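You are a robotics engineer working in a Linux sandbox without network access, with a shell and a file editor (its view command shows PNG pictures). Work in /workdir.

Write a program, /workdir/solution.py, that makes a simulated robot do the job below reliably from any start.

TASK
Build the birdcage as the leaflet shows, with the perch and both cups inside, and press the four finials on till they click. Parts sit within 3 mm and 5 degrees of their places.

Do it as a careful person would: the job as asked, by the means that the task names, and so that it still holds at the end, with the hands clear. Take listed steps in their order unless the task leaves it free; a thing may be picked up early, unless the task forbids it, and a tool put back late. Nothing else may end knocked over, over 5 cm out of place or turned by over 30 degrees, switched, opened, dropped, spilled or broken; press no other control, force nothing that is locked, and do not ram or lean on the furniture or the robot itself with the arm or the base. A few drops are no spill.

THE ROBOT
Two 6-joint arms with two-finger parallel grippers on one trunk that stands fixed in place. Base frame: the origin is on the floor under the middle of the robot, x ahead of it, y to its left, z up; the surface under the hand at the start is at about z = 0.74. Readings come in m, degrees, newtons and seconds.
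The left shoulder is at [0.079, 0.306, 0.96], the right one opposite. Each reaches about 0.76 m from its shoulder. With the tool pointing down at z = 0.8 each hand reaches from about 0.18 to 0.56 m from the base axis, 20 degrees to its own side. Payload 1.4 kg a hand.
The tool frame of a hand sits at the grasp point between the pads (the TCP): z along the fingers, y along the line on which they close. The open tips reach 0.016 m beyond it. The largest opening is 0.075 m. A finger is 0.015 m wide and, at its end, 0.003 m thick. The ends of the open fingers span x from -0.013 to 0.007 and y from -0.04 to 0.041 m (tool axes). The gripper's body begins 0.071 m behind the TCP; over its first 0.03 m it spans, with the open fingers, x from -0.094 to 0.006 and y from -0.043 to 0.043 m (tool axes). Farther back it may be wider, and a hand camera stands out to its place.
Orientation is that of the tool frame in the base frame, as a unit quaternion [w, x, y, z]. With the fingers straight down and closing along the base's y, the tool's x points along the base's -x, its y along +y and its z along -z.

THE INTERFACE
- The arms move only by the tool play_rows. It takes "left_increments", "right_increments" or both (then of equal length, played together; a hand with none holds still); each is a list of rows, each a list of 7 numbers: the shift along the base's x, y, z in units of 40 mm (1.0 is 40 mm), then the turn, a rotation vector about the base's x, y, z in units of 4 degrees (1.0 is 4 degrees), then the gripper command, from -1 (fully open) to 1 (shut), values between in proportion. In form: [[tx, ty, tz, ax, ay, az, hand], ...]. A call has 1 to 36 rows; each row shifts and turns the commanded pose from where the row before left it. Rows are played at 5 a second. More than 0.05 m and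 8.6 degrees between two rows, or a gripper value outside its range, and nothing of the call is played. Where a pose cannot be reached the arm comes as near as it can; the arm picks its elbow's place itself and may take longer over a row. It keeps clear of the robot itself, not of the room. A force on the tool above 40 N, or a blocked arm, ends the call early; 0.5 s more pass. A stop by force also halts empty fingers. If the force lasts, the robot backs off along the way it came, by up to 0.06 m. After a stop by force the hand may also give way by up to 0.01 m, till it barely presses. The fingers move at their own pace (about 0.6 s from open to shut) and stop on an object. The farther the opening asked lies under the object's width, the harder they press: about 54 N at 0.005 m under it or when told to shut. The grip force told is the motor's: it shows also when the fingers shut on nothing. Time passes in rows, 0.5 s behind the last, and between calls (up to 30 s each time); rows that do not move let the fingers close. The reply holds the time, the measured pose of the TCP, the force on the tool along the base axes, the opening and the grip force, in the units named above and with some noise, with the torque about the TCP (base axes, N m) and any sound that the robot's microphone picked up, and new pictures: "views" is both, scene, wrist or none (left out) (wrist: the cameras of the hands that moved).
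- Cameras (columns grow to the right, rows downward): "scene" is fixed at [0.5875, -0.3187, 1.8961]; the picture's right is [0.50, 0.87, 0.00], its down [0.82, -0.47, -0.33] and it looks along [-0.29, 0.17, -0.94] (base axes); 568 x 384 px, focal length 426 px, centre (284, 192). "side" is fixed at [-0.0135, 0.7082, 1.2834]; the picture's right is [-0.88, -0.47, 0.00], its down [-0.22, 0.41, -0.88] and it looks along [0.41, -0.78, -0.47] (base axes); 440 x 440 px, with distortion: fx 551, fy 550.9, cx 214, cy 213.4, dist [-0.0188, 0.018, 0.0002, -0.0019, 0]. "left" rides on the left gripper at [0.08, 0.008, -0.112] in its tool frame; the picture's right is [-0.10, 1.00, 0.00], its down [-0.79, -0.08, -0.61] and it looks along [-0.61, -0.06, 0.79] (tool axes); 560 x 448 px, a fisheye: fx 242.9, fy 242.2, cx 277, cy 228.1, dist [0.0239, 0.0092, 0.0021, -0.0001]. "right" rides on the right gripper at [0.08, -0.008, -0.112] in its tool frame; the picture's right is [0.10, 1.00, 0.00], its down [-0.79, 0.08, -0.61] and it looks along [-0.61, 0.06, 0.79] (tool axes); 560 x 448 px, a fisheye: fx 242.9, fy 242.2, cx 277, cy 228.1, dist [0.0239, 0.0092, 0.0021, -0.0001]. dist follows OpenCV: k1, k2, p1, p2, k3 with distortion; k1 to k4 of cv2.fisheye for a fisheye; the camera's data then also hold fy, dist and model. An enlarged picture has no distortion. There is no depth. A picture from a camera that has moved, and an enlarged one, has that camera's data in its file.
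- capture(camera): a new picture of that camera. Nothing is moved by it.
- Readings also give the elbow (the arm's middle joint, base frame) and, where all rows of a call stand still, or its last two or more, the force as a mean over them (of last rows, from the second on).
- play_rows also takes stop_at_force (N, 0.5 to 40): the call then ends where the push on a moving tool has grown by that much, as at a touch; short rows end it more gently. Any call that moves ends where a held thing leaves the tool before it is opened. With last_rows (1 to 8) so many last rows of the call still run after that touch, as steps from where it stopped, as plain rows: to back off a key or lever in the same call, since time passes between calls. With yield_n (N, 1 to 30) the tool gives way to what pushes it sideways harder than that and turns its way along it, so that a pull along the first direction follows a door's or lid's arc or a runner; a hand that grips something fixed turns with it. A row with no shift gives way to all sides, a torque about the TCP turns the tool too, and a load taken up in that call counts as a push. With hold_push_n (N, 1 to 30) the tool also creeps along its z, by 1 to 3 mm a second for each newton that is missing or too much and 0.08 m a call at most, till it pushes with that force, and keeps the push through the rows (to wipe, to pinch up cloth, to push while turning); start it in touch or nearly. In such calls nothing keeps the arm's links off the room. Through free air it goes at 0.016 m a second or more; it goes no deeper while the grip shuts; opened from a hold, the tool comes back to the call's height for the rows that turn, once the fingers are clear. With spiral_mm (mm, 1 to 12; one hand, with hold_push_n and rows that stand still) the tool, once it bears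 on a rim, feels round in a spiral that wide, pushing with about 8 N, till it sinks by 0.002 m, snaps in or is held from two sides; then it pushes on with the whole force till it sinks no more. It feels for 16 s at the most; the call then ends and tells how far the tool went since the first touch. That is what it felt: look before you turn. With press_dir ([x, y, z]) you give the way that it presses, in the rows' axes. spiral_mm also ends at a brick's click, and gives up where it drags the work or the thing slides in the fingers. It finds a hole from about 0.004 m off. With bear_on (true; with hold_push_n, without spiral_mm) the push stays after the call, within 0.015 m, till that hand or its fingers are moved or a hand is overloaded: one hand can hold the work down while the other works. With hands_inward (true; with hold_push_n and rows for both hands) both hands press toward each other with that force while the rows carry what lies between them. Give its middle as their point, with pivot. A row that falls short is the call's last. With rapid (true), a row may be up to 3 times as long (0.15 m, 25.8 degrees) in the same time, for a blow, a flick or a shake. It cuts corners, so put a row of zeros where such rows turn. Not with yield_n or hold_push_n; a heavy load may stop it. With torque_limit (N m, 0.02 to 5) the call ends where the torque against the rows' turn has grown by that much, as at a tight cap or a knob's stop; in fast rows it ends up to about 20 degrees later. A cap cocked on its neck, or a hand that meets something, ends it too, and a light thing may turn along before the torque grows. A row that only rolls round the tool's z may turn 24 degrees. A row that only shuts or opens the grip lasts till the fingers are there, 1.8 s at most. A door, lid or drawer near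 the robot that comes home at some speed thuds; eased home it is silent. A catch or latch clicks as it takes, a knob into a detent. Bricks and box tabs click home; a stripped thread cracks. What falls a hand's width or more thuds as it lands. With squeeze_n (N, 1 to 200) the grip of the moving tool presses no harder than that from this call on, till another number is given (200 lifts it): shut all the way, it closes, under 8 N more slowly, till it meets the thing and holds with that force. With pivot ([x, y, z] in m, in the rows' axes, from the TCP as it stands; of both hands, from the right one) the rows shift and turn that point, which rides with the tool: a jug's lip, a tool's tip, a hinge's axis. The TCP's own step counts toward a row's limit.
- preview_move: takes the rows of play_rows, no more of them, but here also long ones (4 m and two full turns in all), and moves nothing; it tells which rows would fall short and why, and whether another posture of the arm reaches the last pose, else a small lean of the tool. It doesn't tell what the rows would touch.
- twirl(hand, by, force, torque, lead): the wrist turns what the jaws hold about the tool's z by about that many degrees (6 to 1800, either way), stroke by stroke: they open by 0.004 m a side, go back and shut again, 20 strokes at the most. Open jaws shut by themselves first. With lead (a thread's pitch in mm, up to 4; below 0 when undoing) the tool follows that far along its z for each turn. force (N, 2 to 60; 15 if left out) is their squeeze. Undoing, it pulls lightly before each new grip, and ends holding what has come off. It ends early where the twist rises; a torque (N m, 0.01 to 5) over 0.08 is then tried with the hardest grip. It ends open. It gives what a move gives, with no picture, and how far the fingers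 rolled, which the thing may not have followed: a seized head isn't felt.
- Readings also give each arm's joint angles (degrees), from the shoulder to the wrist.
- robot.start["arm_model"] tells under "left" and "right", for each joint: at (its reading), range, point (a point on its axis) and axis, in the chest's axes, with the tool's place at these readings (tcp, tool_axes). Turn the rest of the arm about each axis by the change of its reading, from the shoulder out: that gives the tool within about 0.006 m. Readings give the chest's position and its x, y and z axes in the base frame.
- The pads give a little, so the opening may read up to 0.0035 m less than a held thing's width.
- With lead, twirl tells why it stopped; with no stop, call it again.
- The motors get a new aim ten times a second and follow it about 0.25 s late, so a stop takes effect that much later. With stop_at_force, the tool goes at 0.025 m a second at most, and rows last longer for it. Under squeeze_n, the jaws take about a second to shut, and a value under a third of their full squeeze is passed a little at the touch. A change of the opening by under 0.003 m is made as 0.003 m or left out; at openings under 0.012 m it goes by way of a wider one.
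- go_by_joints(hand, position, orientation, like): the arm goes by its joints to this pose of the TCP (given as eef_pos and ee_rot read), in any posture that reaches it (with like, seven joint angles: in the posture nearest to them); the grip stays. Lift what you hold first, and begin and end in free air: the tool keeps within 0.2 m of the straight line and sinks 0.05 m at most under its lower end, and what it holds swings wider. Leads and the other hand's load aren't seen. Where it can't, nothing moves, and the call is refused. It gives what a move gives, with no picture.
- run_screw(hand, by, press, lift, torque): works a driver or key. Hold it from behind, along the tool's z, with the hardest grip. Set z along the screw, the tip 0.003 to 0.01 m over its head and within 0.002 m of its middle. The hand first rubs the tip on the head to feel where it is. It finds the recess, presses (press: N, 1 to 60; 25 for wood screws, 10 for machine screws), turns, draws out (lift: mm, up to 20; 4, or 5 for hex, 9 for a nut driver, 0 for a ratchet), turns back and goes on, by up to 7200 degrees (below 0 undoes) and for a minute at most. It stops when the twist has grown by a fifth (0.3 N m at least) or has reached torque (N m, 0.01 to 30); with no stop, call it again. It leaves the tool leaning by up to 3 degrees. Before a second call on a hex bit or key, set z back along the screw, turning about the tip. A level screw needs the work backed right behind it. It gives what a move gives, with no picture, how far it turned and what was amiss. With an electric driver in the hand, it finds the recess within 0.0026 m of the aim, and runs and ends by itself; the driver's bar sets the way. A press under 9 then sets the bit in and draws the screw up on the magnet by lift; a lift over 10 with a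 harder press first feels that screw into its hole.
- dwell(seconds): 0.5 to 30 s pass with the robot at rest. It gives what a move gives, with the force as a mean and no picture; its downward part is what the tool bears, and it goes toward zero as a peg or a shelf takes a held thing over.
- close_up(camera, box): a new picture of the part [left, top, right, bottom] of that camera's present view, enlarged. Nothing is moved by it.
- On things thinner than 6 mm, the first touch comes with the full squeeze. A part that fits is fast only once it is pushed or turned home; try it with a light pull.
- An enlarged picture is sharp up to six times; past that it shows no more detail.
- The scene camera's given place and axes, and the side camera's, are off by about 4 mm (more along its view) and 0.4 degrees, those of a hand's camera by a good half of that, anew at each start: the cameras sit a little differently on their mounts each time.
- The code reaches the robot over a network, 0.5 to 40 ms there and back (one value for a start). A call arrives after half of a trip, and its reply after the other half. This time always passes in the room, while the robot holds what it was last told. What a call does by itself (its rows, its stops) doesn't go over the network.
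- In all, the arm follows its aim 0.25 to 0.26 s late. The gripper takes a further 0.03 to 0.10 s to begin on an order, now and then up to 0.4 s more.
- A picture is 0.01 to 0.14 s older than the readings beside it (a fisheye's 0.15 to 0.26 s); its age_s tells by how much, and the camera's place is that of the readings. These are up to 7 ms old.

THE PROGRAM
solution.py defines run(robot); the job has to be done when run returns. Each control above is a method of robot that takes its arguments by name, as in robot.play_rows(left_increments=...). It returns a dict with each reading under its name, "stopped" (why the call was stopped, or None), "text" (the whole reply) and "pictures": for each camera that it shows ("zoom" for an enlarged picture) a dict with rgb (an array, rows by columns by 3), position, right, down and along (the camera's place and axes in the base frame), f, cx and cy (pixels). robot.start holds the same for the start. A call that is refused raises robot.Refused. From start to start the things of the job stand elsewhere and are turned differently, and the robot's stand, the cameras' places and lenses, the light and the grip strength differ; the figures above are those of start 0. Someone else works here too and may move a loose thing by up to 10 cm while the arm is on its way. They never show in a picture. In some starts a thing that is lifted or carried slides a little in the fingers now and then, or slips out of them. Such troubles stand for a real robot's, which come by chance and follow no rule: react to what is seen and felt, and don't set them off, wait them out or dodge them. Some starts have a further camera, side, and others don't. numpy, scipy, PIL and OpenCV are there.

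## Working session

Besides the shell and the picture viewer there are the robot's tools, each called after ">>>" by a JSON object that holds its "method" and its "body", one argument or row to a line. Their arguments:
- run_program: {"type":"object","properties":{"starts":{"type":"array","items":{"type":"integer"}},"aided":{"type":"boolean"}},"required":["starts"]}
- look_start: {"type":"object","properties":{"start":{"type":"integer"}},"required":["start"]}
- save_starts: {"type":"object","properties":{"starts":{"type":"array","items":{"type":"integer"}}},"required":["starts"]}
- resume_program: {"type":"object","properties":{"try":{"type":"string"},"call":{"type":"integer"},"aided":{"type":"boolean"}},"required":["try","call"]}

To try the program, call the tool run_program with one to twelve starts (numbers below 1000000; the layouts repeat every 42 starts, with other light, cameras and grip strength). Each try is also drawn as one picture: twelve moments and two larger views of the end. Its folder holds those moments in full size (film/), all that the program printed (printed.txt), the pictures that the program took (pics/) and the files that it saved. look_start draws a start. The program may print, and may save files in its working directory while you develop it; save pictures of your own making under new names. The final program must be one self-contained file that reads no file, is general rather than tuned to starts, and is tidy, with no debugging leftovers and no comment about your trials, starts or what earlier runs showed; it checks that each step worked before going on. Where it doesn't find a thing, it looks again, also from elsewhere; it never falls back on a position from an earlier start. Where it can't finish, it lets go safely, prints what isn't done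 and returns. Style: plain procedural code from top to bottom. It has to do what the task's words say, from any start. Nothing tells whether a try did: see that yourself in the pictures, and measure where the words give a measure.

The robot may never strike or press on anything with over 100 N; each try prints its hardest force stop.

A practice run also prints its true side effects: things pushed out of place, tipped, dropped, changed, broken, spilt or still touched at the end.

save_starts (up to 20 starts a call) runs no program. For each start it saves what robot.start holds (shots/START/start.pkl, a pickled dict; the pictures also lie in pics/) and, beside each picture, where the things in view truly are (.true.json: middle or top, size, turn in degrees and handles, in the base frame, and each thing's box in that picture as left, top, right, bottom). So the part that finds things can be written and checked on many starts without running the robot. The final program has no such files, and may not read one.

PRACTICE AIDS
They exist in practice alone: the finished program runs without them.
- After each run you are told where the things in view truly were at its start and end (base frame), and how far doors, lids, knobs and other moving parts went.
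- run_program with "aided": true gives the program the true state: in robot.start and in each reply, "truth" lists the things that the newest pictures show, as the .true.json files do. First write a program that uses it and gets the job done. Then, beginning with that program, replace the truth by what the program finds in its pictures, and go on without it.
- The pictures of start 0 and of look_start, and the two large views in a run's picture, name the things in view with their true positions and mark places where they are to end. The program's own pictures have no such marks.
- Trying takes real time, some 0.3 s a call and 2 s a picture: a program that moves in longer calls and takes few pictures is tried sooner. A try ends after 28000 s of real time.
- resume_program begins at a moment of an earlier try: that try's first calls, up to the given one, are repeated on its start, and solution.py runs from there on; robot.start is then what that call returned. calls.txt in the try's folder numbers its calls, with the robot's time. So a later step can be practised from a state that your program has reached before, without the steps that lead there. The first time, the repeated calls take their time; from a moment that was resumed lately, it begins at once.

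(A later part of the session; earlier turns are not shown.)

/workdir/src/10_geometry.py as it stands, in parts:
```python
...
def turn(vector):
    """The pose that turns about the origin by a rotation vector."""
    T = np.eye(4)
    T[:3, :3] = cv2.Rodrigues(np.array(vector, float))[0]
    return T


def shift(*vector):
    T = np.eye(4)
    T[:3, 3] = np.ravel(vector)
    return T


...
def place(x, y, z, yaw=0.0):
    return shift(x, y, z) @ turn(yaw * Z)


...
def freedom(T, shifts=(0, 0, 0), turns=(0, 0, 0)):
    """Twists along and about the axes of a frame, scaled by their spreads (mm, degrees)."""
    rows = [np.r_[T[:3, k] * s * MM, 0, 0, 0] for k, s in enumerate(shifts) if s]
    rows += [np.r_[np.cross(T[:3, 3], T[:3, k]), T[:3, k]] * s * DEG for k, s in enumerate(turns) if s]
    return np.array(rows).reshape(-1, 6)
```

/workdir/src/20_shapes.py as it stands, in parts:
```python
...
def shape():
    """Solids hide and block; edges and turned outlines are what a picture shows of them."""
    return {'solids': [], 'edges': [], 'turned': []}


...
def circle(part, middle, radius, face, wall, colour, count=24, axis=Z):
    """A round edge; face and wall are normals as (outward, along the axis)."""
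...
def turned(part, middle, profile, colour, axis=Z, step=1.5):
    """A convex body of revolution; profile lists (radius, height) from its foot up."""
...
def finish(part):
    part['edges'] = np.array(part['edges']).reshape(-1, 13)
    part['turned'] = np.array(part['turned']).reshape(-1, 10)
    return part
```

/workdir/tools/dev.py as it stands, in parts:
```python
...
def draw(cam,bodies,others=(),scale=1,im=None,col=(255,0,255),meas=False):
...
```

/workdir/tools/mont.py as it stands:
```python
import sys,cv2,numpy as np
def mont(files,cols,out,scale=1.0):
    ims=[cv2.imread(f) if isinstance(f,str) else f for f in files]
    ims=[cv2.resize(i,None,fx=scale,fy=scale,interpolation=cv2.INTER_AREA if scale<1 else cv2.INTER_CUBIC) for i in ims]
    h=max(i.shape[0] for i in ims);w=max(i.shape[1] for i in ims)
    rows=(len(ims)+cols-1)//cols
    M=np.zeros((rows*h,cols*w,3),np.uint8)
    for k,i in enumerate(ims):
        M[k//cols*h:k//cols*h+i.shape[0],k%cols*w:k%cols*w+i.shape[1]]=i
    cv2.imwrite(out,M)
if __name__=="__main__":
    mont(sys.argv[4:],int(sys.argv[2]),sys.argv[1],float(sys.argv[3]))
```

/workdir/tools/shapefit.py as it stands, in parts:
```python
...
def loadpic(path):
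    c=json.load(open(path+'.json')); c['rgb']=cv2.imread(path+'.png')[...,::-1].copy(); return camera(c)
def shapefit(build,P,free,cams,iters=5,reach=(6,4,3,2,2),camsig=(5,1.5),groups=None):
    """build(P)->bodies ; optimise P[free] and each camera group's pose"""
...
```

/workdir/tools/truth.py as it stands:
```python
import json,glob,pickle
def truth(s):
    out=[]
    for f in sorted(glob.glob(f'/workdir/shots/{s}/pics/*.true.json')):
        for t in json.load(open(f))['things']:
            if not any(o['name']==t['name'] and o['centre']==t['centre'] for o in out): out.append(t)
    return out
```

```bash
cd /workdir; cat src/40_vision.py; cat tools/dev.py; cat exp/kin.py; cat exp/base0.py
```

```text
# ---------------------------------------------------------------- pictures

def camera(picture):
    """A picture with its camera's pose as a matrix."""
    T = np.eye(4)
    u, _, v = np.linalg.svd(np.array([picture['right'], picture['down'], picture['along']]).T)
    T[:3, :3], T[:3, 3] = u @ v, picture['position']
    return dict(picture, T=T, fy=picture.get('fy', picture['f']), model=picture.get('model'), maps={})


def bend(cam, theta):
    return theta * (1 + sum(k * theta ** (2 * i + 2) for i, k in enumerate(cam['dist'])))


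def project(cam, points):
    p = (np.asarray(points) - cam['T'][:3, 3]) @ cam['T'][:3, :3]
    if cam['model'] == 'fisheye':
        r = np.hypot(p[..., 0], p[..., 1]) + 1e-12
        xy = p[..., :2] * (bend(cam, np.arctan2(r, p[..., 2])) / r)[..., None]
    else:
        xy = p[..., :2] / np.maximum(p[..., 2:], 1e-4)
        if cam['model'] == 'radial':
            k1, k2, p1, p2, k3 = cam['dist']
            x, y = np.clip(xy[..., 0], -2, 2), np.clip(xy[..., 1], -2, 2)
            r2 = x * x + y * y
            scale = 1 + r2 * (k1 + r2 * (k2 + r2 * k3))
            xy = np.stack([x * scale + 2 * p1 * x * y + p2 * (r2 + 2 * x * x),
                           y * scale + p1 * (r2 + 2 * y * y) + 2 * p2 * x * y], -1)
    return xy * [cam['f'], cam['fy']] + [cam['cx'] - 0.5, cam['cy'] - 0.5]


def ray(cam, pixels):
    xy = (np.asarray(pixels, float) - [cam['cx'] - 0.5, cam['cy'] - 0.5]) / [cam['f'], cam['fy']]
    r = norm(xy)[..., None] + 1e-12
    theta = np.arctan(r)
    if cam['model'] == 'fisheye':
        theta = r
        for _ in range(6):
            theta = theta * r / bend(cam, theta)
    return np.concatenate([xy / r * np.sin(theta), np.cos(theta)], -1) @ cam['T'][:3, :3].T


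def on_level(cam, pixels, z):
    d = ray(cam, pixels)
    return cam['T'][:3, 3] + d * (z - cam['T'][2, 3]) / np.minimum(d[..., 2:], -1e-6)


def in_frame(cam, pixels, border=3):
    rows, columns = cam['rgb'].shape[:2]
    inside = (pixels > border).all(-1) & (pixels < [columns - 1 - border, rows - 1 - border]).all(-1)
    if cam['model'] == 'fisheye':
        inside &= norm(pixels - [cam['cx'], cam['cy']]) < 272 - border
    return inside


def colour_map(cam, colour):
    """How well each pixel fits a material's colour, from 0 to 1."""
    if colour not in cam['maps']:
        if 'hsv' not in cam['maps']:
            smooth = cv2.GaussianBlur(cam['rgb'].astype(np.float32), (0, 0), 0.8)
            cam['maps']['hsv'] = cv2.cvtColor(smooth / 255, cv2.COLOR_RGB2HSV)
        hue, saturation, value = cv2.split(cam['maps']['hsv'])
        middle, width, soft, least, most, darkest, brightest = HUES[colour]
        fit = np.clip((width - np.abs(wrap(hue - middle, 360))) / soft + 1, 0, 1)
        fit *= np.clip(np.minimum(saturation - least, most - saturation) / 0.1 + 1, 0, 1)
        fit *= np.clip(np.minimum(value / darkest, brightest / (value + 1e-3)) * 2 - 1, 0, 1)
        cam['maps'][colour] = fit.astype(np.float32)
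    return cam['maps'][colour]


def toned(cam):
    """The picture on a scale that gives edges in the shade their due."""
    if 'toned' not in cam['maps']:
        cam['maps']['toned'] = cv2.GaussianBlur(np.sqrt(cam['rgb'].astype(np.float32) + 6), (0, 0), 0.7)
    return cam['maps']['toned']


def sample(image, pixels):
    flat = pixels.reshape(len(pixels), -1, 2).astype(np.float32)
    values = cv2.remap(image, flat[..., 0], flat[..., 1], cv2.INTER_LINEAR, borderMode=cv2.BORDER_REPLICATE)
    return values.reshape(pixels.shape[:-1] + image.shape[2:])


# ---------------------------------------------------------------- fitting shapes to pictures

def hidden(eye, points, bodies, grow=-0.25 * MM):
    """Which points the bodies, as (shape, pose), hide from the eye."""
    result = np.zeros(len(points), bool)
    for part, T in bodies:
        back = inv(T)
        start = apply(back, eye)
        way = apply(back, points) - start
        length2 = (way * way).sum(1)
        for s in part['solids']:
            to = s['middle'] - start
            along = np.clip(way @ to / length2, 0, 1)
            near = np.nonzero((norm(along[:, None] * way - to) < s['radius'] + abs(grow)) & ~result)[0]
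            if len(near):
                height = s['planes'][:, :3] @ start + s['planes'][:, 3] - grow - part.get('blur', 0)
                rate = way[near] @ s['planes'][:, :3].T
                t = -height / np.where(np.abs(rate) < 1e-12, 1e-12, rate)
                enter = np.where(rate < 0, t, 0).max(1)
                leave = np.where(rate >= 0, t, 1).min(1)
                result[near] = (enter < leave) & (enter < 1)
    return result


def outline_points(eye, part, T):
    """Points of a body's edges that face the eye: place, tangent, way into the material, colour, is-outline."""
    e = apply(inv(T), eye)
    p, tangent, n1, n2, colour = np.split(part['edges'], [3, 6, 9, 12], 1)
    view = unit(e - p)
    f1, f2 = (view * n1).sum(1), (view * n2).sum(1)
    front, other = np.where((f1 > f2)[:, None], n1, n2), np.where((f1 > f2)[:, None], n2, n1)
    inward = -unit(other - front * (other * front).sum(1, keepdims=True))
    rows = [np.c_[p, tangent, inward, colour, np.minimum(f1, f2) < 0][np.maximum(f1, f2) > 0.08]]
    middle, axis, r, nr, nz, colour = np.split(part['turned'], [3, 6, 7, 8, 9], 1)
    height = ((e - middle) * axis).sum(1, keepdims=True)
    across = e - middle - height * axis
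    cosine = (r - nz * height / np.maximum(nr, 1e-6)) / (norm(across)[:, None] + 1e-9)
    sine = np.sqrt(np.maximum(1 - cosine ** 2, 0))
    for sign in (1, -1):
        out = unit(across) * cosine + np.cross(axis, unit(across)) * sine * sign
        p, normal = middle + r * out, nr * out + nz * axis
        rows.append(np.c_[p, unit(np.cross(normal, e - p)), -normal, colour, np.ones(len(p))][sine[:, 0] > 0.1])
    rows = np.vstack(rows)
    rows[:, :3] = apply(T, rows[:, :3])
    rows[:, 3:6], rows[:, 6:9] = rows[:, 3:6] @ T[:3, :3].T, rows[:, 6:9] @ T[:3, :3].T
    return rows


def expected_edges(cam, bodies, others, twists):
    """Where a picture should show the bodies' edges, and how the twists would move them."""
    eye = cam['T'][:3, 3]
    rows = np.vstack([outline_points(eye, part, T) for part, T in bodies])
    rows = rows[in_frame(cam, project(cam, rows[:, :3]))]
    rows = rows[~hidden(eye, rows[:, :3], bodies + others)]
    p = rows[:, :3]
    pixels = project(cam, p)
    slope = np.stack([project(cam, p + 1e-5 * a) - pixels for a in (X, Y, Z)], -1) / 1e-5
    along = np.einsum('nij,nj->ni', slope, rows[:, 3:6])
    across = unit(along)[:, ::-1] * [1, -1]
    across *= np.sign(np.einsum('nij,nj,ni->n', slope, rows[:, 6:9], across) + 1e-12)[:, None]
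    motion = twists[None, :, :3] + np.cross(twists[None, :, 3:], p[:, None])
    keep = norm(along) > 0.2 * np.linalg.norm(slope, axis=(1, 2))
    return {'pixels': pixels[keep], 'across': across[keep], 'colour': rows[keep, 9].astype(int),
            'outer': rows[keep, 10] > 0, 'moves': np.einsum('nij,nmj->nim', slope, motion)[keep], 'points': p[keep]}


def edge_maps(cam, colour, level):
    """For 16 directions, how strong an edge with this colour on its inner side lies near each spot."""
    key = (colour, level)
    if key not in cam['maps']:
        if level == 0:
            gx, gy = (cv2.Sobel(toned(cam), cv2.CV_32F, *d, scale=0.125) for d in ((1, 0), (0, 1)))
            xx, xy, yy = (gx * gx).sum(-1), (gx * gy).sum(-1), (gy * gy).sum(-1)
            total, fit, maps = xx + yy + 1e-9, colour_map(cam, COLOURS[colour]), []
            strength = total / (total + FAINT ** 2)
            for c, s in zip(np.cos(np.arange(16) * np.pi / 8), np.sin(np.arange(16) * np.pi / 8)):
                share = (c * c * xx + 2 * c * s * xy + s * s * yy) / total
                inner = np.roll(fit, (-round(2 * s), -round(2 * c)), (0, 1))
                outer = np.roll(fit, (round(2 * s), round(2 * c)), (0, 1))
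                share *= share
                maps.append(strength * share * share * (0.1 + inner * (0.9 - 0.3 * outer)))
        else:
            finer = edge_maps(cam, colour, level - 1)
            maps = [cv2.dilate(m, np.ones((2, 2)), anchor=(0, 0))[::2, ::2] for m in finer['sharp']]
        soft = [cv2.GaussianBlur(cv2.dilate(m, np.ones((3, 3))), (0, 0), 0.8) + 0.3 * m for m in maps]
        cam['maps'][key] = {'sharp': maps, 'soft': np.array(soft)}
    return cam['maps'][key]


def search(views, count=600):
    """The amounts of the twists that lay the expected edges best on the pictures' edges."""
    picks = [RNG.permutation(len(e['pixels']))[:260] for _, e in views]
    moves = np.vstack([np.einsum('ni,nim->nm', e['across'][k], e['moves'][k]) for (_, e), k in zip(views, picks)])
    metric = moves.T @ moves / len(moves)
    size = len(metric)
    top = int(np.clip(np.log2(np.sqrt(np.trace(metric)) / 1.5 + 1e-9), 0, 4))
    guesses = np.vstack([np.zeros(size), RNG.normal(size=(3 * count, size)) * 1.2])
    for level in [top] + list(range(top, -1, -1)) + [0]:
        score = -0.004 * (guesses ** 2).sum(1)
        for (cam, e), pick in zip(views, picks):
            for colour in np.unique(e['colour'][pick]):
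                k = pick[e['colour'][pick] == colour]
                maps = edge_maps(cam, colour, level)['soft']
                bins = np.round(np.arctan2(e['across'][k, 1], e['across'][k, 0]) / (np.pi / 8)).astype(int) % 16
                u, v = (np.clip((e['pixels'][k, i] + 0.5 + guesses @ e['moves'][k, i].T) / 2 ** level,
                                0, maps.shape[2 - i] - 1).astype(int) for i in (0, 1))
                score += maps[bins, v, u].sum(1) / len(moves)
        best = guesses[np.argsort(-score)[:count // 15]]
        spread = np.linalg.cholesky(inv(metric * size / (1.3 * 2 ** level) ** 2 + 3 * np.eye(size)))
        steps = RNG.normal(size=(count, size)) @ spread.T * RNG.uniform(0.3, 1.2, (count, 1))
        guesses = np.vstack([best, best[(RNG.random(count) ** 2 * len(best)).astype(int)] + steps])
    return best[0]


def measure(cam, e, reach):
    """How far across each expected edge the picture's edge lies (pixels), and how clear it is."""
    steps = np.arange(-reach - 1.5, reach + 1.6, 0.5)
    along = e['across'][:, ::-1] * [1, -1]
    line = e['pixels'][:, None] + steps[:, None] * e['across'][:, None]
    profile = sum(sample(toned(cam), line + k * along[:, None]) for k in (-2, -1, 0, 1, 2)) / 5
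    slope = norm(profile[:, 2:] - profile[:, :-2])
    inner = np.zeros(line.shape[:2])
    for colour in np.unique(e['colour']):
        k = e['colour'] == colour
        inner[k] = sample(colour_map(cam, COLOURS[colour]), line[k] + 2 * e['across'][k, None])
    a, b, c = slope[:, :-2], slope[:, 1:-1], slope[:, 2:]
    offset = steps[2:-2] + 0.25 * (a - c) / np.minimum(a - 2 * b + c, -1e-9)
    clear = np.where((b >= a) & (b > c), b * b / (b * b + FAINT ** 2), 0) * (0.25 + 0.75 * inner[:, 2:-2])
    pick = (clear * b ** 0.3 * np.exp(-(steps[2:-2] / reach) ** 2)).argmax(1)
    rows = np.arange(len(pick))
    return np.clip(offset[rows, pick], -reach - 1, reach + 1), clear[rows, pick]


def fit(cams, bodies, twists, others=(), wide=True):
    """Move the bodies together, along the twists, onto their edges in the pictures.

    Gives the motion, the share of the edges that were found, their number and what is still unsure."""
    amounts, size = np.zeros(len(twists)), len(twists)
    result = {'move': np.eye(4), 'share': 0.0, 'count': 0, 'unsure': twists, 'amounts': amounts}
    for reach in [0] * (2 if wide else 0) + [3, 2, 1.5, 1.5]:
        move = twist(amounts @ twists)
        moved = [(part, move @ T) for part, T in bodies]
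        views = [(cam, expected_edges(cam, moved, list(others) + cam.get('blocks', []), twists)) for cam in cams]
        views = [(cam, e) for cam, e in views if len(e['pixels']) > 3]
        if sum(len(e['pixels']) for _, e in views) < 12:
            return result
        if reach == 0:
            scale = 0.35 if amounts.any() else 1.0
            amounts = amounts + scale * search([(cam, dict(e, moves=e['moves'] * scale)) for cam, e in views])
            continue
        offset, clear = np.hstack([measure(cam, e, reach) for cam, e in views])
        moves = np.vstack([np.einsum('ni,nim->nm', e['across'], e['moves']) for _, e in views])
        step = np.zeros(size)
        for width in (reach, reach / 2, reach / 3, reach / 3):
            weight = clear / (1 + ((offset - moves @ step) / width) ** 2) ** 2 / PIXEL_NOISE ** 2
            information = (moves.T * weight) @ moves + np.eye(size)
            step = np.linalg.solve(information, moves.T @ (weight * offset) - amounts)
        amounts = amounts + step
    found = clear * (np.abs(offset - moves @ step) < 0.9)
    return {'move': twist(amounts @ twists), 'share': found.mean(), 'count': len(found), 'amounts': amounts,
            'unsure': np.linalg.cholesky(inv(information)).T @ twists}


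import glob,sys,pickle,time,json,os
sys.path.insert(0,'/workdir/tools')
for f in sorted(glob.glob('/workdir/src/*.py')): exec(compile(open(f).read(),f,'exec'))
from mont import mont
from truth import truth
np.set_printoptions(precision=4,suppress=True,linewidth=200)
def draw(cam,bodies,others=(),scale=1,im=None,col=(255,0,255),meas=False):
    if im is None: im=cv2.resize(cam['rgb'][...,::-1].copy(),None,fx=scale,fy=scale,interpolation=cv2.INTER_CUBIC)
    e=expected_edges(cam,list(bodies),list(others)+cam.get('blocks',[]),np.eye(6))
    if not len(e['pixels']): return im
    o,c=measure(cam,e,2)
    for p,oo,cc in zip(e['pixels'],o,c):
        k=col if not meas else ((0,255,0) if abs(oo)<.9 and cc>.4 else (0,0,255))
        x,y=((p+.5)*scale-.5).round().astype(int); im[max(y,0):y+1+(scale>1),max(x,0):x+1+(scale>1)]=k
    return im
SIDE = {'left': 1, 'right': -1}
LO = np.radians([-140, -88, 2, -88, -88, -118]); HI = np.radians([140, 118, 175, 88, 88, 118])
def ik(hand, T):
    T=np.asarray(T); R=T[...,:3,:3]; z=R[...,2]; x=R[...,0]
    W=T[...,:3,3]-0.044*x-0.1663*z-[0.06,0.3*SIDE[hand],0.96]
    az=np.arctan2(W[...,1],W[...,0]); c,s=np.cos(az),np.sin(az)
    zr,zl=z[...,0]*c+z[...,1]*s,-z[...,0]*s+z[...,1]*c
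    pitch=np.arctan2(zr,z[...,2])%(2*np.pi); yaw=np.arcsin(np.clip(zl,-1,1))
    ax=np.stack([np.cos(pitch)*c,np.cos(pitch)*s,-np.sin(pitch)],-1)
    roll=np.arctan2((ax*np.cross(x,z)).sum(-1),(ax*x).sum(-1))
    r=np.hypot(W[...,0],W[...,1])-0.02-0.074*np.sin(pitch); h=W[...,2]-0.074*np.cos(pitch)
    k=(r*r+h*h-0.264**2-0.2523**2)/(2*0.264*0.2523)
    e=np.arccos(np.clip(k,-1,1))
    q2=np.arctan2(r,h)-np.arctan2(0.2523*np.sin(e),0.264+0.2523*np.cos(e))
    q3=np.where(k>1,-k,e+np.radians(13.76))
    return np.stack([az,q2,q3,pitch-q2-q3,yaw,roll],-1)
def fk(hand,q,links=False):
    T=pose(rotv([0,0,q[0]]),[0.06,0.3*SIDE[hand],0.96]); out=[T]
    for R,p in ((rotv([0,q[1],0]),[0.02,0,0]),(rotv([0,q[2],0]),[0,0,0.264]),(rotv([0,q[3],0]),[-0.06,0,0.245]),(rotv([-q[4],0,0]),[0,0,0.074]),(rotv([0,0,q[5]]),[0,0,0]),(np.eye(3),[0.044,0,0.1663])):
        T=T@pose(R,p); out.append(T)
    return out if links else T
def margin(q): return np.degrees(np.minimum(q-LO-np.radians([0,0,25,0,0,0]),HI-q).min(-1))
import numpy as np, cv2, pickle, time
from scipy.spatial.transform import Rotation as Rot
np.set_printoptions(precision=4, suppress=True, linewidth=200)
def unit(v): v=np.asarray(v,float); return v/np.linalg.norm(v)
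def rotv(v): return Rot.from_rotvec(v).as_matrix()
def logr(R): return Rot.from_matrix(R).as_rotvec()
def pose(R,p):
    T=np.eye(4); T[:3,:3]=R; T[:3,3]=p; return T
def readpose(r,h):
    w,x,y,z=r[h+'_ee_rot']; return pose(Rot.from_quat([x,y,z,w]).as_matrix(), r[h+'_eef_pos'])
def toolR(yaw,tilt=0):
    return rotv([0,0,np.radians(yaw)])@rotv([0,-np.radians(tilt),0])@np.diag([-1.,1,-1])
LOG=[]
S={}
def log(kind,args,r):
    LOG.append((kind,args,{k:v for k,v in r.items()}))
def play(robot,h,rows,**kw):
    r=robot.play_rows(**{h+'_increments':[list(map(float,x)) for x in rows]},**kw); log('play',(h,np.array(rows),kw),r); S['r']=r; return r
def move(robot,h,T,g=None,v=0.03,w=6,tail=0,**kw):
    C=S['cmd'][h]
    if g is not None: S['g'][h]=g
    d=T[:3,3]-C[:3,3]; a=np.degrees(logr(T[:3,:3]@C[:3,:3].T))
    n=int(max(1,np.ceil(np.linalg.norm(d)/v),np.ceil(np.linalg.norm(a)/w)))
    rows=[[*(d/n/0.04),*(a/n/4),S['g'][h]]]*n+[[0]*6+[S['g'][h]]]*tail
    for i in range(0,len(rows),36):
        r=play(robot,h,rows[i:i+36],**kw)
    S['cmd'][h]=T.copy()
    M=readpose(r,h)
    print(h,'t',r['clock'],'err',np.round((M[:3,3]-T[:3,3])*1000,1),np.round(np.degrees(logr(M[:3,:3]@T[:3,:3].T)),2),'q',r[h+'_joint angles'],'F',r[h+'_force'],r['stopped'])
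    return r
def init(robot):
    S['r']=robot.start; log('start',None,robot.start)
    S['cmd']={h:readpose(robot.start,h) for h in ('left','right')}; S['g']={'left':-1,'right':-1}
def zoom(robot,cam,box):
    r=robot.close_up(camera=cam,box=[int(b) for b in box]); log('zoom',(cam,box),r); return r['pictures']['zoom']
def cap(robot,cam):
    r=robot.capture(camera=cam); log('cap',cam,r); return r['pictures'][cam]
def save():
    pickle.dump(LOG,open('log.pkl','wb'))
```

```bash
cd /workdir; cat /tmp/rack.py | head -120; echo ------; cat /tmp/t2.py | head -80; echo -----; cat exp/geo.py; cat tools/truth.py; cat tools/mont.py
```

```text
exec(open('/workdir/tools/shapefit.py').read())
def post(P):
    r=shape(); g,d,H=P['gw']/2,10-P['gd'],P['H']
    # grooves on +x and +y of own frame
    pts=[(-10,-10),(10,-10),(10,-g),(d,-g),(d,g),(10,g),(10,10),(g,10),(g,d),(-g,d),(-g,10),(-10,10)]
    outline(r,pts,H,Z,'wood',1.5)
    for i in (0,1,2,5,6,7,10,11):
        a,b,c=[np.array([*pts[(i+k)%12],0.]) for k in(-1,0,1)]
        edge(r,b,b+H*Z,unit(np.cross(b-a,Z)),unit(np.cross(c-b,Z)),'wood',4)
    for lo,hi in (((-10,-10),(d,d)),((-10,-10),(10,-g)),((-10,-10),(-g,10)),((g,g),(10,10))): box(r,(*lo,0),(*hi,H))
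    turned(r,(0,0,0),[(P['pr'],H),(P['pr'],P['p1']),(P['pt'],P['p2'])],'wood',step=1)
    circle(r,(0,0,P['p2']),P['pt'],(0,1),(.7,.7),'wood',12)
    return finish(r)
def panel(P,w):
    r=shape(); h=w/2; s=P['st']
    box(r,(-h,-4,128-P['tr']),(h,4,128),'cream',4,('-x','+x'));box(r,(-h,-4,0),(h,4,P['br']),'cream',4,('-x','+x'))
    for k in(-1,1):
        box(r,(min(k*h,k*(h-s)),-4,0),(max(k*h,k*(h-s)),4,128),'cream',4,('-z','+z'))
        edge(r,(k*h,-4,128),(k*h,4,128),k*X,Z,'cream',2)
    return finish(r)
def perch(P):
    r=shape(); b=P['bz']
    turned(r,(0,0,b),[(P['brad'],-58),(P['brad'],58)],'wood',X,4)
    for k in(-1,1): circle(r,(58*k,0,b),P['brad'],(0,k),(1,0),'wood',16,X)
    turned(r,(0,0,0),[(P['sr'],P['c1']),(P['sr'],b)],'wood',Z,3)
    box(r,(-P['cw'],-P['cw'],0),(P['cw'],P['cw'],P['c1']),'wood',2)
    return finish(r)
def rack(P):
    r=shape()
    box(r,(-P['rx'],P['ry0'],0),(P['rx'],P['ry1'],P['rh']),'brown',6)
    box(r,(10-P['hx'],224-P['hy'],0),(10+P['hx'],224+P['hy'],P['hh']),'brown',4)
    box(r,(-105-P['sx'],214-P['sx'],0),(-105+P['sx'],214+P['sx'],P['sh']),'brown',4)
    O=place(.405,.121,TABLE); out=[(finish(r),O)]
    for k,w in enumerate((169,169,119,119)): out.append((panel(P,w),O@shift(0,.046*k,.006)))
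    po=post(P)
    for x in(-18,38):
        for y in(198,250): out.append((po,O@place(x*MM,y*MM,P['hh']*MM,-90*DEG)))
    out.append((perch(P),O@place(-.105,.214,P['sh']*MM,-90*DEG)))
    return out
P=dict(gw=9.01,gd=5.01,H=129.1,pr=4,p1=146.1,pt=2.5,p2=148.1,st=10.1,tr=14.1,br=24.1,bz=56,brad=8,sr=6,c1=6.1,cw=8.1,rx=100.1,ry0=-23.1,ry1=161.1,rh=24,hx=48.1,hy=46.1,hh=24,sx=22.1,sh=24)
names=['008_start7/pics/045_zoom','008_start7/pics/051_zoom','008_start7/pics/050_zoom','006_start7/pics/044_zoom','006_start7/pics/048_zoom','006_start7/pics/052_zoom','006_start7/pics/056_zoom','005_start7/pics/010_zoom','005_start7/pics/011_zoom']
cams=[loadpic('runs/'+n) for n in names]
B=rack(P)
print([align(cams[:1],B),align(cams[1:3],B)]+[align([c],B) for c in cams[3:]])
shapefit(rack,P,list(P),cams,7,(10,8,6,4,3,2),groups=[[0],[1,2]]+[[i] for i in range(3,9)])
mont([draw(c,rack(P),scale=1,meas=True) for c in cams],3,'my/m.png')
------
exec(open('/workdir/tools/shapefit.py').read())
from scipy.spatial.transform import Rotation as Rot
def fingers(P,h=37.45):
    r=shape()
    for s in(1,-1):
        out=[(P['xf'],P['t0'],P['zt']),(P['xf'],P['t1'],0),(P['xf'],P['t2'],-12),(P['xf'],P['t3'],-27),(P['xf'],P['t4'],-50)]
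        back=[(P['b0'],0,P['zt']),(P['b1'],0,0),(P['b2'],0,-17),(P['b3'],0,-33)]
        f=lambda p:(p[0],s*(h+p[1]),p[2])
        for a,b in zip(out,out[1:]): edge(r,f(a),f(b),X,s*Y,'black',1.5)
        for a,b in zip(back,back[1:]): edge(r,f(a),f(b),-s*Y,unit(np.array([-1,0,1.])),'black',1.5)
        edge(r,f(back[0]),f((P['xf'],0,P['zt'])),-s*Y,Z,'black',1.5)
        edge(r,f(out[0]),f((P['xf'],0,P['zt'])),X,Z,'black',1.5)
    return [(finish(r),np.eye(4))]
def tool(r,h):
    w,x,y,z=r[h+'_ee_rot'];T=np.eye(4);T[:3,:3]=Rot.from_quat([x,y,z,w]).as_matrix();T[:3,3]=r[h+'_eef_pos'];return T
P=dict(xf=6.3,zt=14.6,t0=2.58,t1=5.25,t2=7.36,t3=13.66,t4=24.07,b0=-4.6,b1=-17.4,b2=-27.9,b3=-40.8)
cams=[]
for s in range(46):
    st=pickle.load(open(f'shots/{s}/start.pkl','rb'))
    for h in('left','right'):
        c=camera(st['pictures'][h]); c['T']=inv(tool(st,h))@c['T']; c['T0']=c['T'].copy(); cams.append(c)
for rep in range(3):
    for c in cams:
        c['T']=c['T0'].copy(); c['sh']=align([c],fingers(P),(2,.2)); c['maps']={}
    good=[c for c in cams if c['sh']>.45]
    shapefit(fingers,P,list(P),good,4,(2,2,2,2),camsig=(1.5,.1))
    for k in (0,1):
        D=np.array([(c['T']-c['T0'])[:3,3]*1000 for c in cams[k::2] if c['sh']>.45]); print(len(D),D.mean(0),D.std(0),np.median([c['sh'] for c in cams]))
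-----
exec_=None
def jmove(robot,h,q1,g=None,tail=1):
    if g is not None: S['g'][h]=g
    g=S['g'][h]
    q0=ik(h,S['cmd'][h]); n=int(np.ceil(np.abs(np.degrees(q1-q0)).max()/3.5))+1
    assert margin(q1)>0,(h,np.degrees(q1))
    C=S['cmd'][h]; rows=[]
    for s in np.linspace(0,1,n+1)[1:]:
        T=fk(h,q0+(q1-q0)*s); rows.append([*((T[:3,3]-C[:3,3])/.04),*(np.degrees(logr(T[:3,:3]@C[:3,:3].T))/4),g]); C=T
    rows+=[[0]*6+[g]]*tail
    for i in range(0,len(rows),36): r=play(robot,h,rows[i:i+36])
    S['cmd'][h]=C
def park(h): return np.radians([60*SIDE[h],-30,110,70,0,0])
def at(robot,h,p,yaw,tilt,g=None): jmove(robot,h,ik(h,pose(toolR(yaw,tilt),p)),g)
def pix(p,X):
    d=np.array(X)-p['position']; d=np.array([d@p['right'],d@p['down'],d@p['along']])
    if p.get('model')=='fisheye':
        r=np.hypot(d[0],d[1]); t=np.arctan2(r,d[2]); return np.array([p['cx'],p['cy']])+p['f']*d[:2]/r*t*(1+.024*t*t)
    return np.array([p['cx'],p['cy']])+p['f']*d[:2]/d[2]
def zat(robot,name,p,X,half):
    u=pix(p,X); H,W=p['rgb'].shape[:2]; u=np.clip(u,half,[W-half,H-half]); return zoom(robot,name,[u[0]-half,u[1]-half,u[0]+half,u[1]+half])
def run(robot):
    init(robot); sc=robot.start['pictures']['scene']; sd=robot.start['pictures']['side']
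    jmove(robot,'right',park('right'))
    zat(robot,'scene',sc,[.396,-.065,.76],40)
    for yaw,tilt,g in ((-90,45,-1),(-90,45,1),(-20,10,-1),(-150,40,0),(-60,80,-1)):
        T=pose(toolR(yaw,tilt),[.33,0.0,.98])
        if margin(ik('left',T))<0: print('skip',yaw,tilt); continue
        jmove(robot,'left',ik('left',T),g,4); c=T[:3,3]-.1*T[:3,2]
        zat(robot,'scene',sc,c,95); zat(robot,'side',sd,c,130); cap(robot,'left')
    # right camera looks at left gripper
    at(robot,'left',[.33,0.05,.98],0,0,-1); at(robot,'right',[.33,-.15,.97],88,55)
    p=cap(robot,'right'); zat(robot,'right',p,[.35,.05,1.08],130); zat(robot,'right',p,[.33,.05,1.01],50)
    at(robot,'left',[.33,0.05,.98],-90,0,-1)
    p=cap(robot,'right'); zat(robot,'right',p,[.35,.05,1.08],130); zat(robot,'right',p,[.33,.05,1.01],50)
    at(robot,'left',[.33,0.05,.98],-90,0,1)
    p=cap(robot,'right'); zat(robot,'right',p,[.35,.05,1.08],130); zat(robot,'right',p,[.33,.05,1.01],50)
    jmove(robot,'left',park('left'),-1)
    # right camera: door panel, posts, roof
    at(robot,'right',[.40,0.0,.86],88,35)
    p=cap(robot,'right'); zat(robot,'right',p,[.405,.12,.81],100)
    at(robot,'right',[.38,0.0,.98],80,35); at(robot,'right',[.38,0.17,1.0],70,42)
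    p=cap(robot,'right'); zat(robot,'right',p,[.415,.345,.9],42); zat(robot,'right',p,[.405,.2,.85],130)
    at(robot,'right',[.35,-.3,1.0],0,20)
    at(robot,'right',[.50,-.46,.9],-20,15)
    p=cap(robot,'right'); zat(robot,'right',p,[.54,-.484,.77],110)
    at(robot,'right',[.44,-.42,.83],-50,40)
    p=cap(robot,'right'); zat(robot,'right',p,[.54,-.484,.77],130)
    at(robot,'right',[.42,-.26,.83],0,40); at(robot,'right',[.38,-.25,.79],0,40)
    p=cap(robot,'right'); zat(robot,'right',p,[.434,-.223,.749],45); zat(robot,'right',p,[.421,-.288,.756],55)
    at(robot,'right',[.38,-.27,.83],80,30)
    p=cap(robot,'right'); zat(robot,'right',p,[.434,-.223,.749],45); zat(robot,'right',p,[.421,-.288,.756],55)
    save()
import json,glob,pickle
def truth(s):
    out=[]
    for f in sorted(glob.glob(f'/workdir/shots/{s}/pics/*.true.json')):
        for t in json.load(open(f))['things']:
            if not any(o['name']==t['name'] and o['centre']==t['centre'] for o in out): out.append(t)
    return out
import sys,cv2,numpy as np
def mont(files,cols,out,scale=1.0):
    ims=[cv2.imread(f) if isinstance(f,str) else f for f in files]
    ims=[cv2.resize(i,None,fx=scale,fy=scale,interpolation=cv2.INTER_AREA if scale<1 else cv2.INTER_CUBIC) for i in ims]
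    h=max(i.shape[0] for i in ims);w=max(i.shape[1] for i in ims)
    rows=(len(ims)+cols-1)//cols
    M=np.zeros((rows*h,cols*w,3),np.uint8)
    for k,i in enumerate(ims):
        M[k//cols*h:k//cols*h+i.shape[0],k%cols*w:k%cols*w+i.shape[1]]=i
    cv2.imwrite(out,M)
if __name__=="__main__":
    mont(sys.argv[4:],int(sys.argv[2]),sys.argv[1],float(sys.argv[3]))
```

View /workdir/start0/pics/000_scene.png

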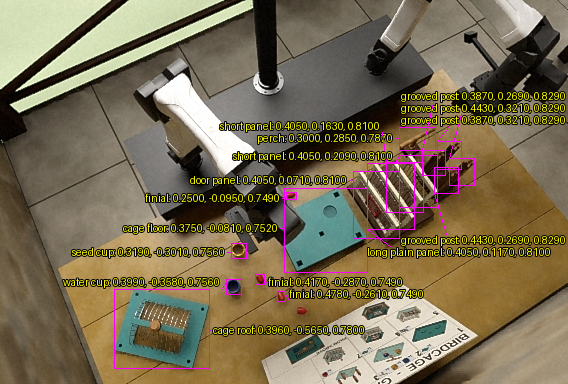

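```bash
cd /workdir; cat tools/shapefit.py; ls runs/008_start7/pics/*.png | tail -14; python3 -c "
import json
for t in json.load(open('shots/7/pics/000_scene.true.json'))['things']: print(t)
" | cut -c1-260; python3 tools/mont.py my/m.png 4 0.6 $(ls runs/008_start7/pics/*zoom.png | tail -4)
```

```text
exec(open('/workdir/tools/dev.py').read())
def loadpic(path):
    c=json.load(open(path+'.json')); c['rgb']=cv2.imread(path+'.png')[...,::-1].copy(); return camera(c)
def shapefit(build,P,free,cams,iters=5,reach=(6,4,3,2,2),camsig=(5,1.5),groups=None):
    """build(P)->bodies ; optimise P[free] and each camera group's pose"""
    groups=groups or [[i] for i in range(len(cams))]
    for it in range(iters):
        bodies=build(P); rows=[];rhs=[];W=[]
        alts=[build({**P,k:P[k]+1e-3}) for k in free]
        n=len(free)+6*len(groups)
        for gi,g in enumerate(groups):
          tw=freedom(cams[g[0]]['T'],(1,1,1),(1,1,1))
          for ci in g:
            cam=cams[ci]; eye=cam['T'][:3,3]
            base=np.vstack([outline_points(eye,p,T) for p,T in bodies])
            e=expected_edges(cam,bodies,cam.get('blocks',[]),tw)
            if len(e['pixels'])<5: continue
            o,c=measure(cam,e,reach[min(it,len(reach)-1)])
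            J=np.zeros((len(o),n)); J[:,len(free)+6*gi:len(free)+6*gi+6]=np.einsum('ni,nim->nm',e['across'],e['moves'])
            from scipy.spatial import cKDTree
            for k,alt in enumerate(alts):
                A=np.vstack([outline_points(eye,p,T) for p,T in alt])
                d,idx=cKDTree(np.c_[A[:,:3]]).query(e['points'])
                J[:,k]=np.where(d<2e-5,((project(cam,A[idx,:3])-e['pixels'])*e['across']).sum(1)/1e-3,0)
            rows.append(J);rhs.append(o);W.append(c)
        J=np.vstack(rows);o=np.hstack(rhs);c=np.hstack(W);x=np.zeros(n);r=reach[min(it,len(reach)-1)]
        pri=np.r_[[1/3.**2]*len(free),([1/camsig[0]**2]*3+[1/camsig[1]**2]*3)*len(groups)]
        for wd in (r,r/2,r/3,r/3,r/3):
            w=c/(1+((o-J@x)/wd)**2)**2; H=(J.T*w)@J+np.diag(pri); x=np.linalg.solve(H,J.T@(w*o))
        for k,name in enumerate(free): P[name]+=x[k]
        for gi,g in enumerate(groups):
            mv=inv(twist(x[len(free)+6*gi:len(free)+6*gi+6]@freedom(cams[g[0]]['T'],(1,1,1),(1,1,1))))
            for ci in g: cams[ci]['T']=mv@cams[ci]['T']
    sd=np.sqrt(np.diag(inv(H)))
    print(' '.join('%s=%.2f(%.2f)'%(k,P[k],s) for k,s in zip(free,sd)),'| share %.2f'%((c*(np.abs(o-J@x)<.9)).mean()))
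def align(cams,bodies,sig=(10,3)):
    f=fit(cams,bodies,freedom(cams[0]['T'],[sig[0]]*3,[sig[1]]*3))
    for c in cams: c['T']=inv(f['move'])@c['T']
    return round(f['share'],2)
runs/008_start7/pics/045_zoom.png
runs/008_start7/pics/049_right.png
runs/008_start7/pics/050_zoom.png
runs/008_start7/pics/051_zoom.png
runs/008_start7/pics/055_right.png
runs/008_start7/pics/056_zoom.png
runs/008_start7/pics/059_right.png
runs/008_start7/pics/060_zoom.png
runs/008_start7/pics/063_right.png
runs/008_start7/pics/064_zoom.png
runs/008_start7/pics/065_zoom.png
runs/008_start7/pics/068_right.png
runs/008_start7/pics/069_zoom.png
runs/008_start7/pics/070_zoom.png
{'name': 'cage floor', 'centre': [0.396, -0.065, 0.752], 'size': [0.212, 0.162, 0.024], 'yaw': -94.0, 'tilt': 0, 'foot_top_z': [0.74, 0.764], 'box': [264, 161, 338, 216]}
{'name': 'grooved post', 'centre': [0.387, 0.371, 0.829], 'size': [0.02, 0.02, 0.166], 'yaw': -90.0, 'tilt': 0, 'foot_top_z': [0.746, 0.912], 'box': [126, 162, 157, 194]}
{'name': 'grooved post', 'centre': [0.443, 0.371, 0.829], 'size': [0.02, 0.02, 0.166], 'yaw': -90.0, 'tilt': 0, 'foot_top_z': [0.746, 0.912], 'box': [132, 144, 155, 177]}
{'name': 'grooved post', 'centre': [0.387, 0.319, 0.829], 'size': [0.02, 0.02, 0.166], 'yaw': -90.0, 'tilt': 0, 'foot_top_z': [0.746, 0.912], 'box': [148, 162, 175, 194]}
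{'name': 'grooved post', 'centre': [0.443, 0.319, 0.829], 'size': [0.02, 0.02, 0.166], 'yaw': -90.0, 'tilt': 0, 'foot_top_z': [0.746, 0.912], 'box': [152, 143, 177, 177]}
{'name': 'perch', 'centre': [0.3, 0.335, 0.787], 'size': [0.116, 0.016, 0.081], 'yaw': -90.0, 'tilt': 0, 'foot_top_z': [0.747, 0.828], 'box': [127, 207, 174, 221]}
{'name': 'seed cup', 'centre': [0.258, 0.037, 0.756], 'size': [0.036, 0.036, 0.032], 'yaw': 40.0, 'tilt': 0, 'foot_top_z': [0.74, 0.772], 'box': [260, 224, 273, 240]}
{'name': 'water cup', 'centre': [0.421, -0.288, 0.756], 'size': [0.036, 0.036, 0.032], 'yaw': -167.0, 'tilt': 0, 'foot_top_z': [0.74, 0.772], 'box': [367, 172, 382, 187]}
{'name': 'short panel', 'centre': [0.405, 0.259, 0.81], 'size': [0.119, 0.008, 0.128], 'yaw': 0.0, 'tilt': 0, 'foot_top_z': [0.746, 0.874], 'box': [175, 146, 196, 204]}
{'name': 'short panel', 'centre': [0.405, 0.213, 0.81], 'size': [0.119, 0.008, 0.128], 'yaw': 0.0, 'tilt': 0, 'foot_top_z': [0.746, 0.874], 'box': [193, 146, 212, 204]}
{'name': 'long plain panel', 'centre': [0.405, 0.167, 0.81], 'size': [0.169, 0.008, 0.128], 'yaw': 0.0, 'tilt': 0, 'foot_top_z': [0.746, 0.874], 'box': [210, 138, 227, 212]}
{'name': 'door panel', 'centre': [0.405, 0.121, 0.81], 'size': [0.169, 0.008, 0.128], 'yaw': 0.0, 'tilt': 0, 'foot_top_z': [0.746, 0.874], 'box': [229, 138, 242, 212]}
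{'name': 'cage roof', 'centre': [0.54, -0.484, 0.78], 'size': [0.206, 0.156, 0.081], 'yaw': -66.0, 'tilt': 0, 'foot_top_z': [0.74, 0.821], 'box': [398, 121, 468, 180]}
{'name': 'finial', 'centre': [0.225, -0.289, 0.749], 'size': [0.018, 0.018, 0.025], 'yaw': -140.0, 'tilt': 90, 'foot_top_z': [0.74, 0.758], 'box': [380, 238, 390, 247]}
{'name': 'finial', 'centre': [0.434, -0.223, 0.749], 'size': [0.018, 0.018, 0.025], 'yaw': -85.0, 'tilt': 90, 'foot_top_z': [0.74, 0.758], 'box': [347, 174, 356, 180]}
{'name': 'finial', 'centre': [0.536, -0.055, 0.749], 'size': [0.018, 0.018, 0.025], 'yaw': -148.0, 'tilt': 90, 'foot_top_z': [0.74, 0.758], 'box': [292, 145, 299, 153]}
```

View /workdir/my/m.png

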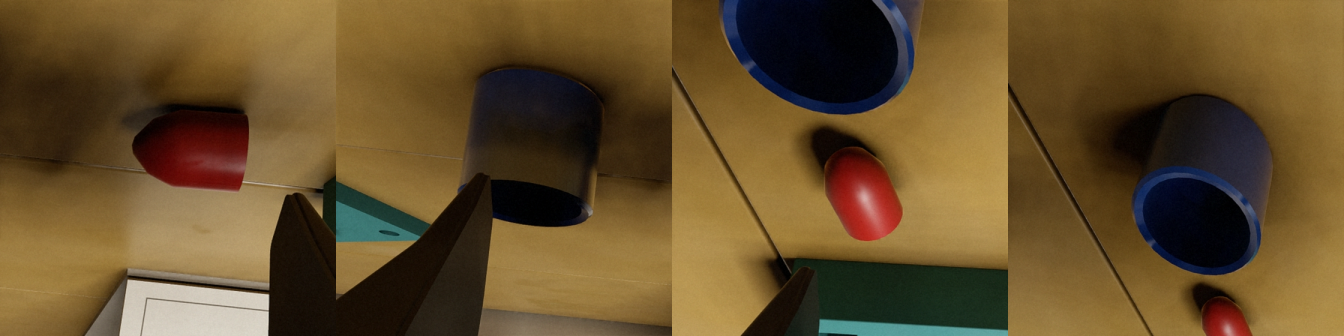

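```bash
cd /workdir; cat > /tmp/fin.py <<'E'
exec(open('/workdir/tools/shapefit.py').read())
def fin(P):
    r=shape(); turned(r,(0,0,0),[(9,0),(9,P['h1']),(P['r2'],P['h2']),(P['r3'],25)],'red',step=.5)
    circle(r,(0,0,0),9,(0,-1),(1,0),'red',48); circle(r,(0,0,25),P['r3'],(0,1),(.7,.7),'red',12)
    return [(finish(r),place(.434,-.223,.749,5*DEG*P['s']+P['y'])@turn(X*np.pi/2)@shift(0,0,-.0125))]
best=[]
for y in (0,np.pi):
    P=dict(h1=15.01,r2=6,h2=21.01,r3=1.5,s=1,y=y)
    cams=[loadpic('runs/008_start7/pics/'+n) for n in ('064_zoom','069_zoom')]
    B=fin(P); sh=[]
    for c in cams:
        f=fit([c],B,freedom(B[0][1],(12,12,12),(8,8,8))); c['T']=inv(f['move'])@c['T']; sh.append(f['share'])
    print(sh); best.append((sum(sh),P,cams))
_,P,cams=max(best,key=lambda b:b[0])
shapefit(fin,P,['h1','r2','h2','r3'],cams,7,(10,8,6,4,3,2))
mont([draw(c,fin(P),scale=1,meas=True) for c in cams],3,'my/m.png')
E
python3 /tmp/fin.py
```

```text
[np.float64(0.6580696143331829), np.float64(0.5275353280780534)]
[np.float64(0.4010234569269476), np.float64(0.4157491431506634)]
h1=14.89(0.18) r2=6.24(0.13) h2=21.40(0.18) r3=1.91(0.07) | share 0.69
```

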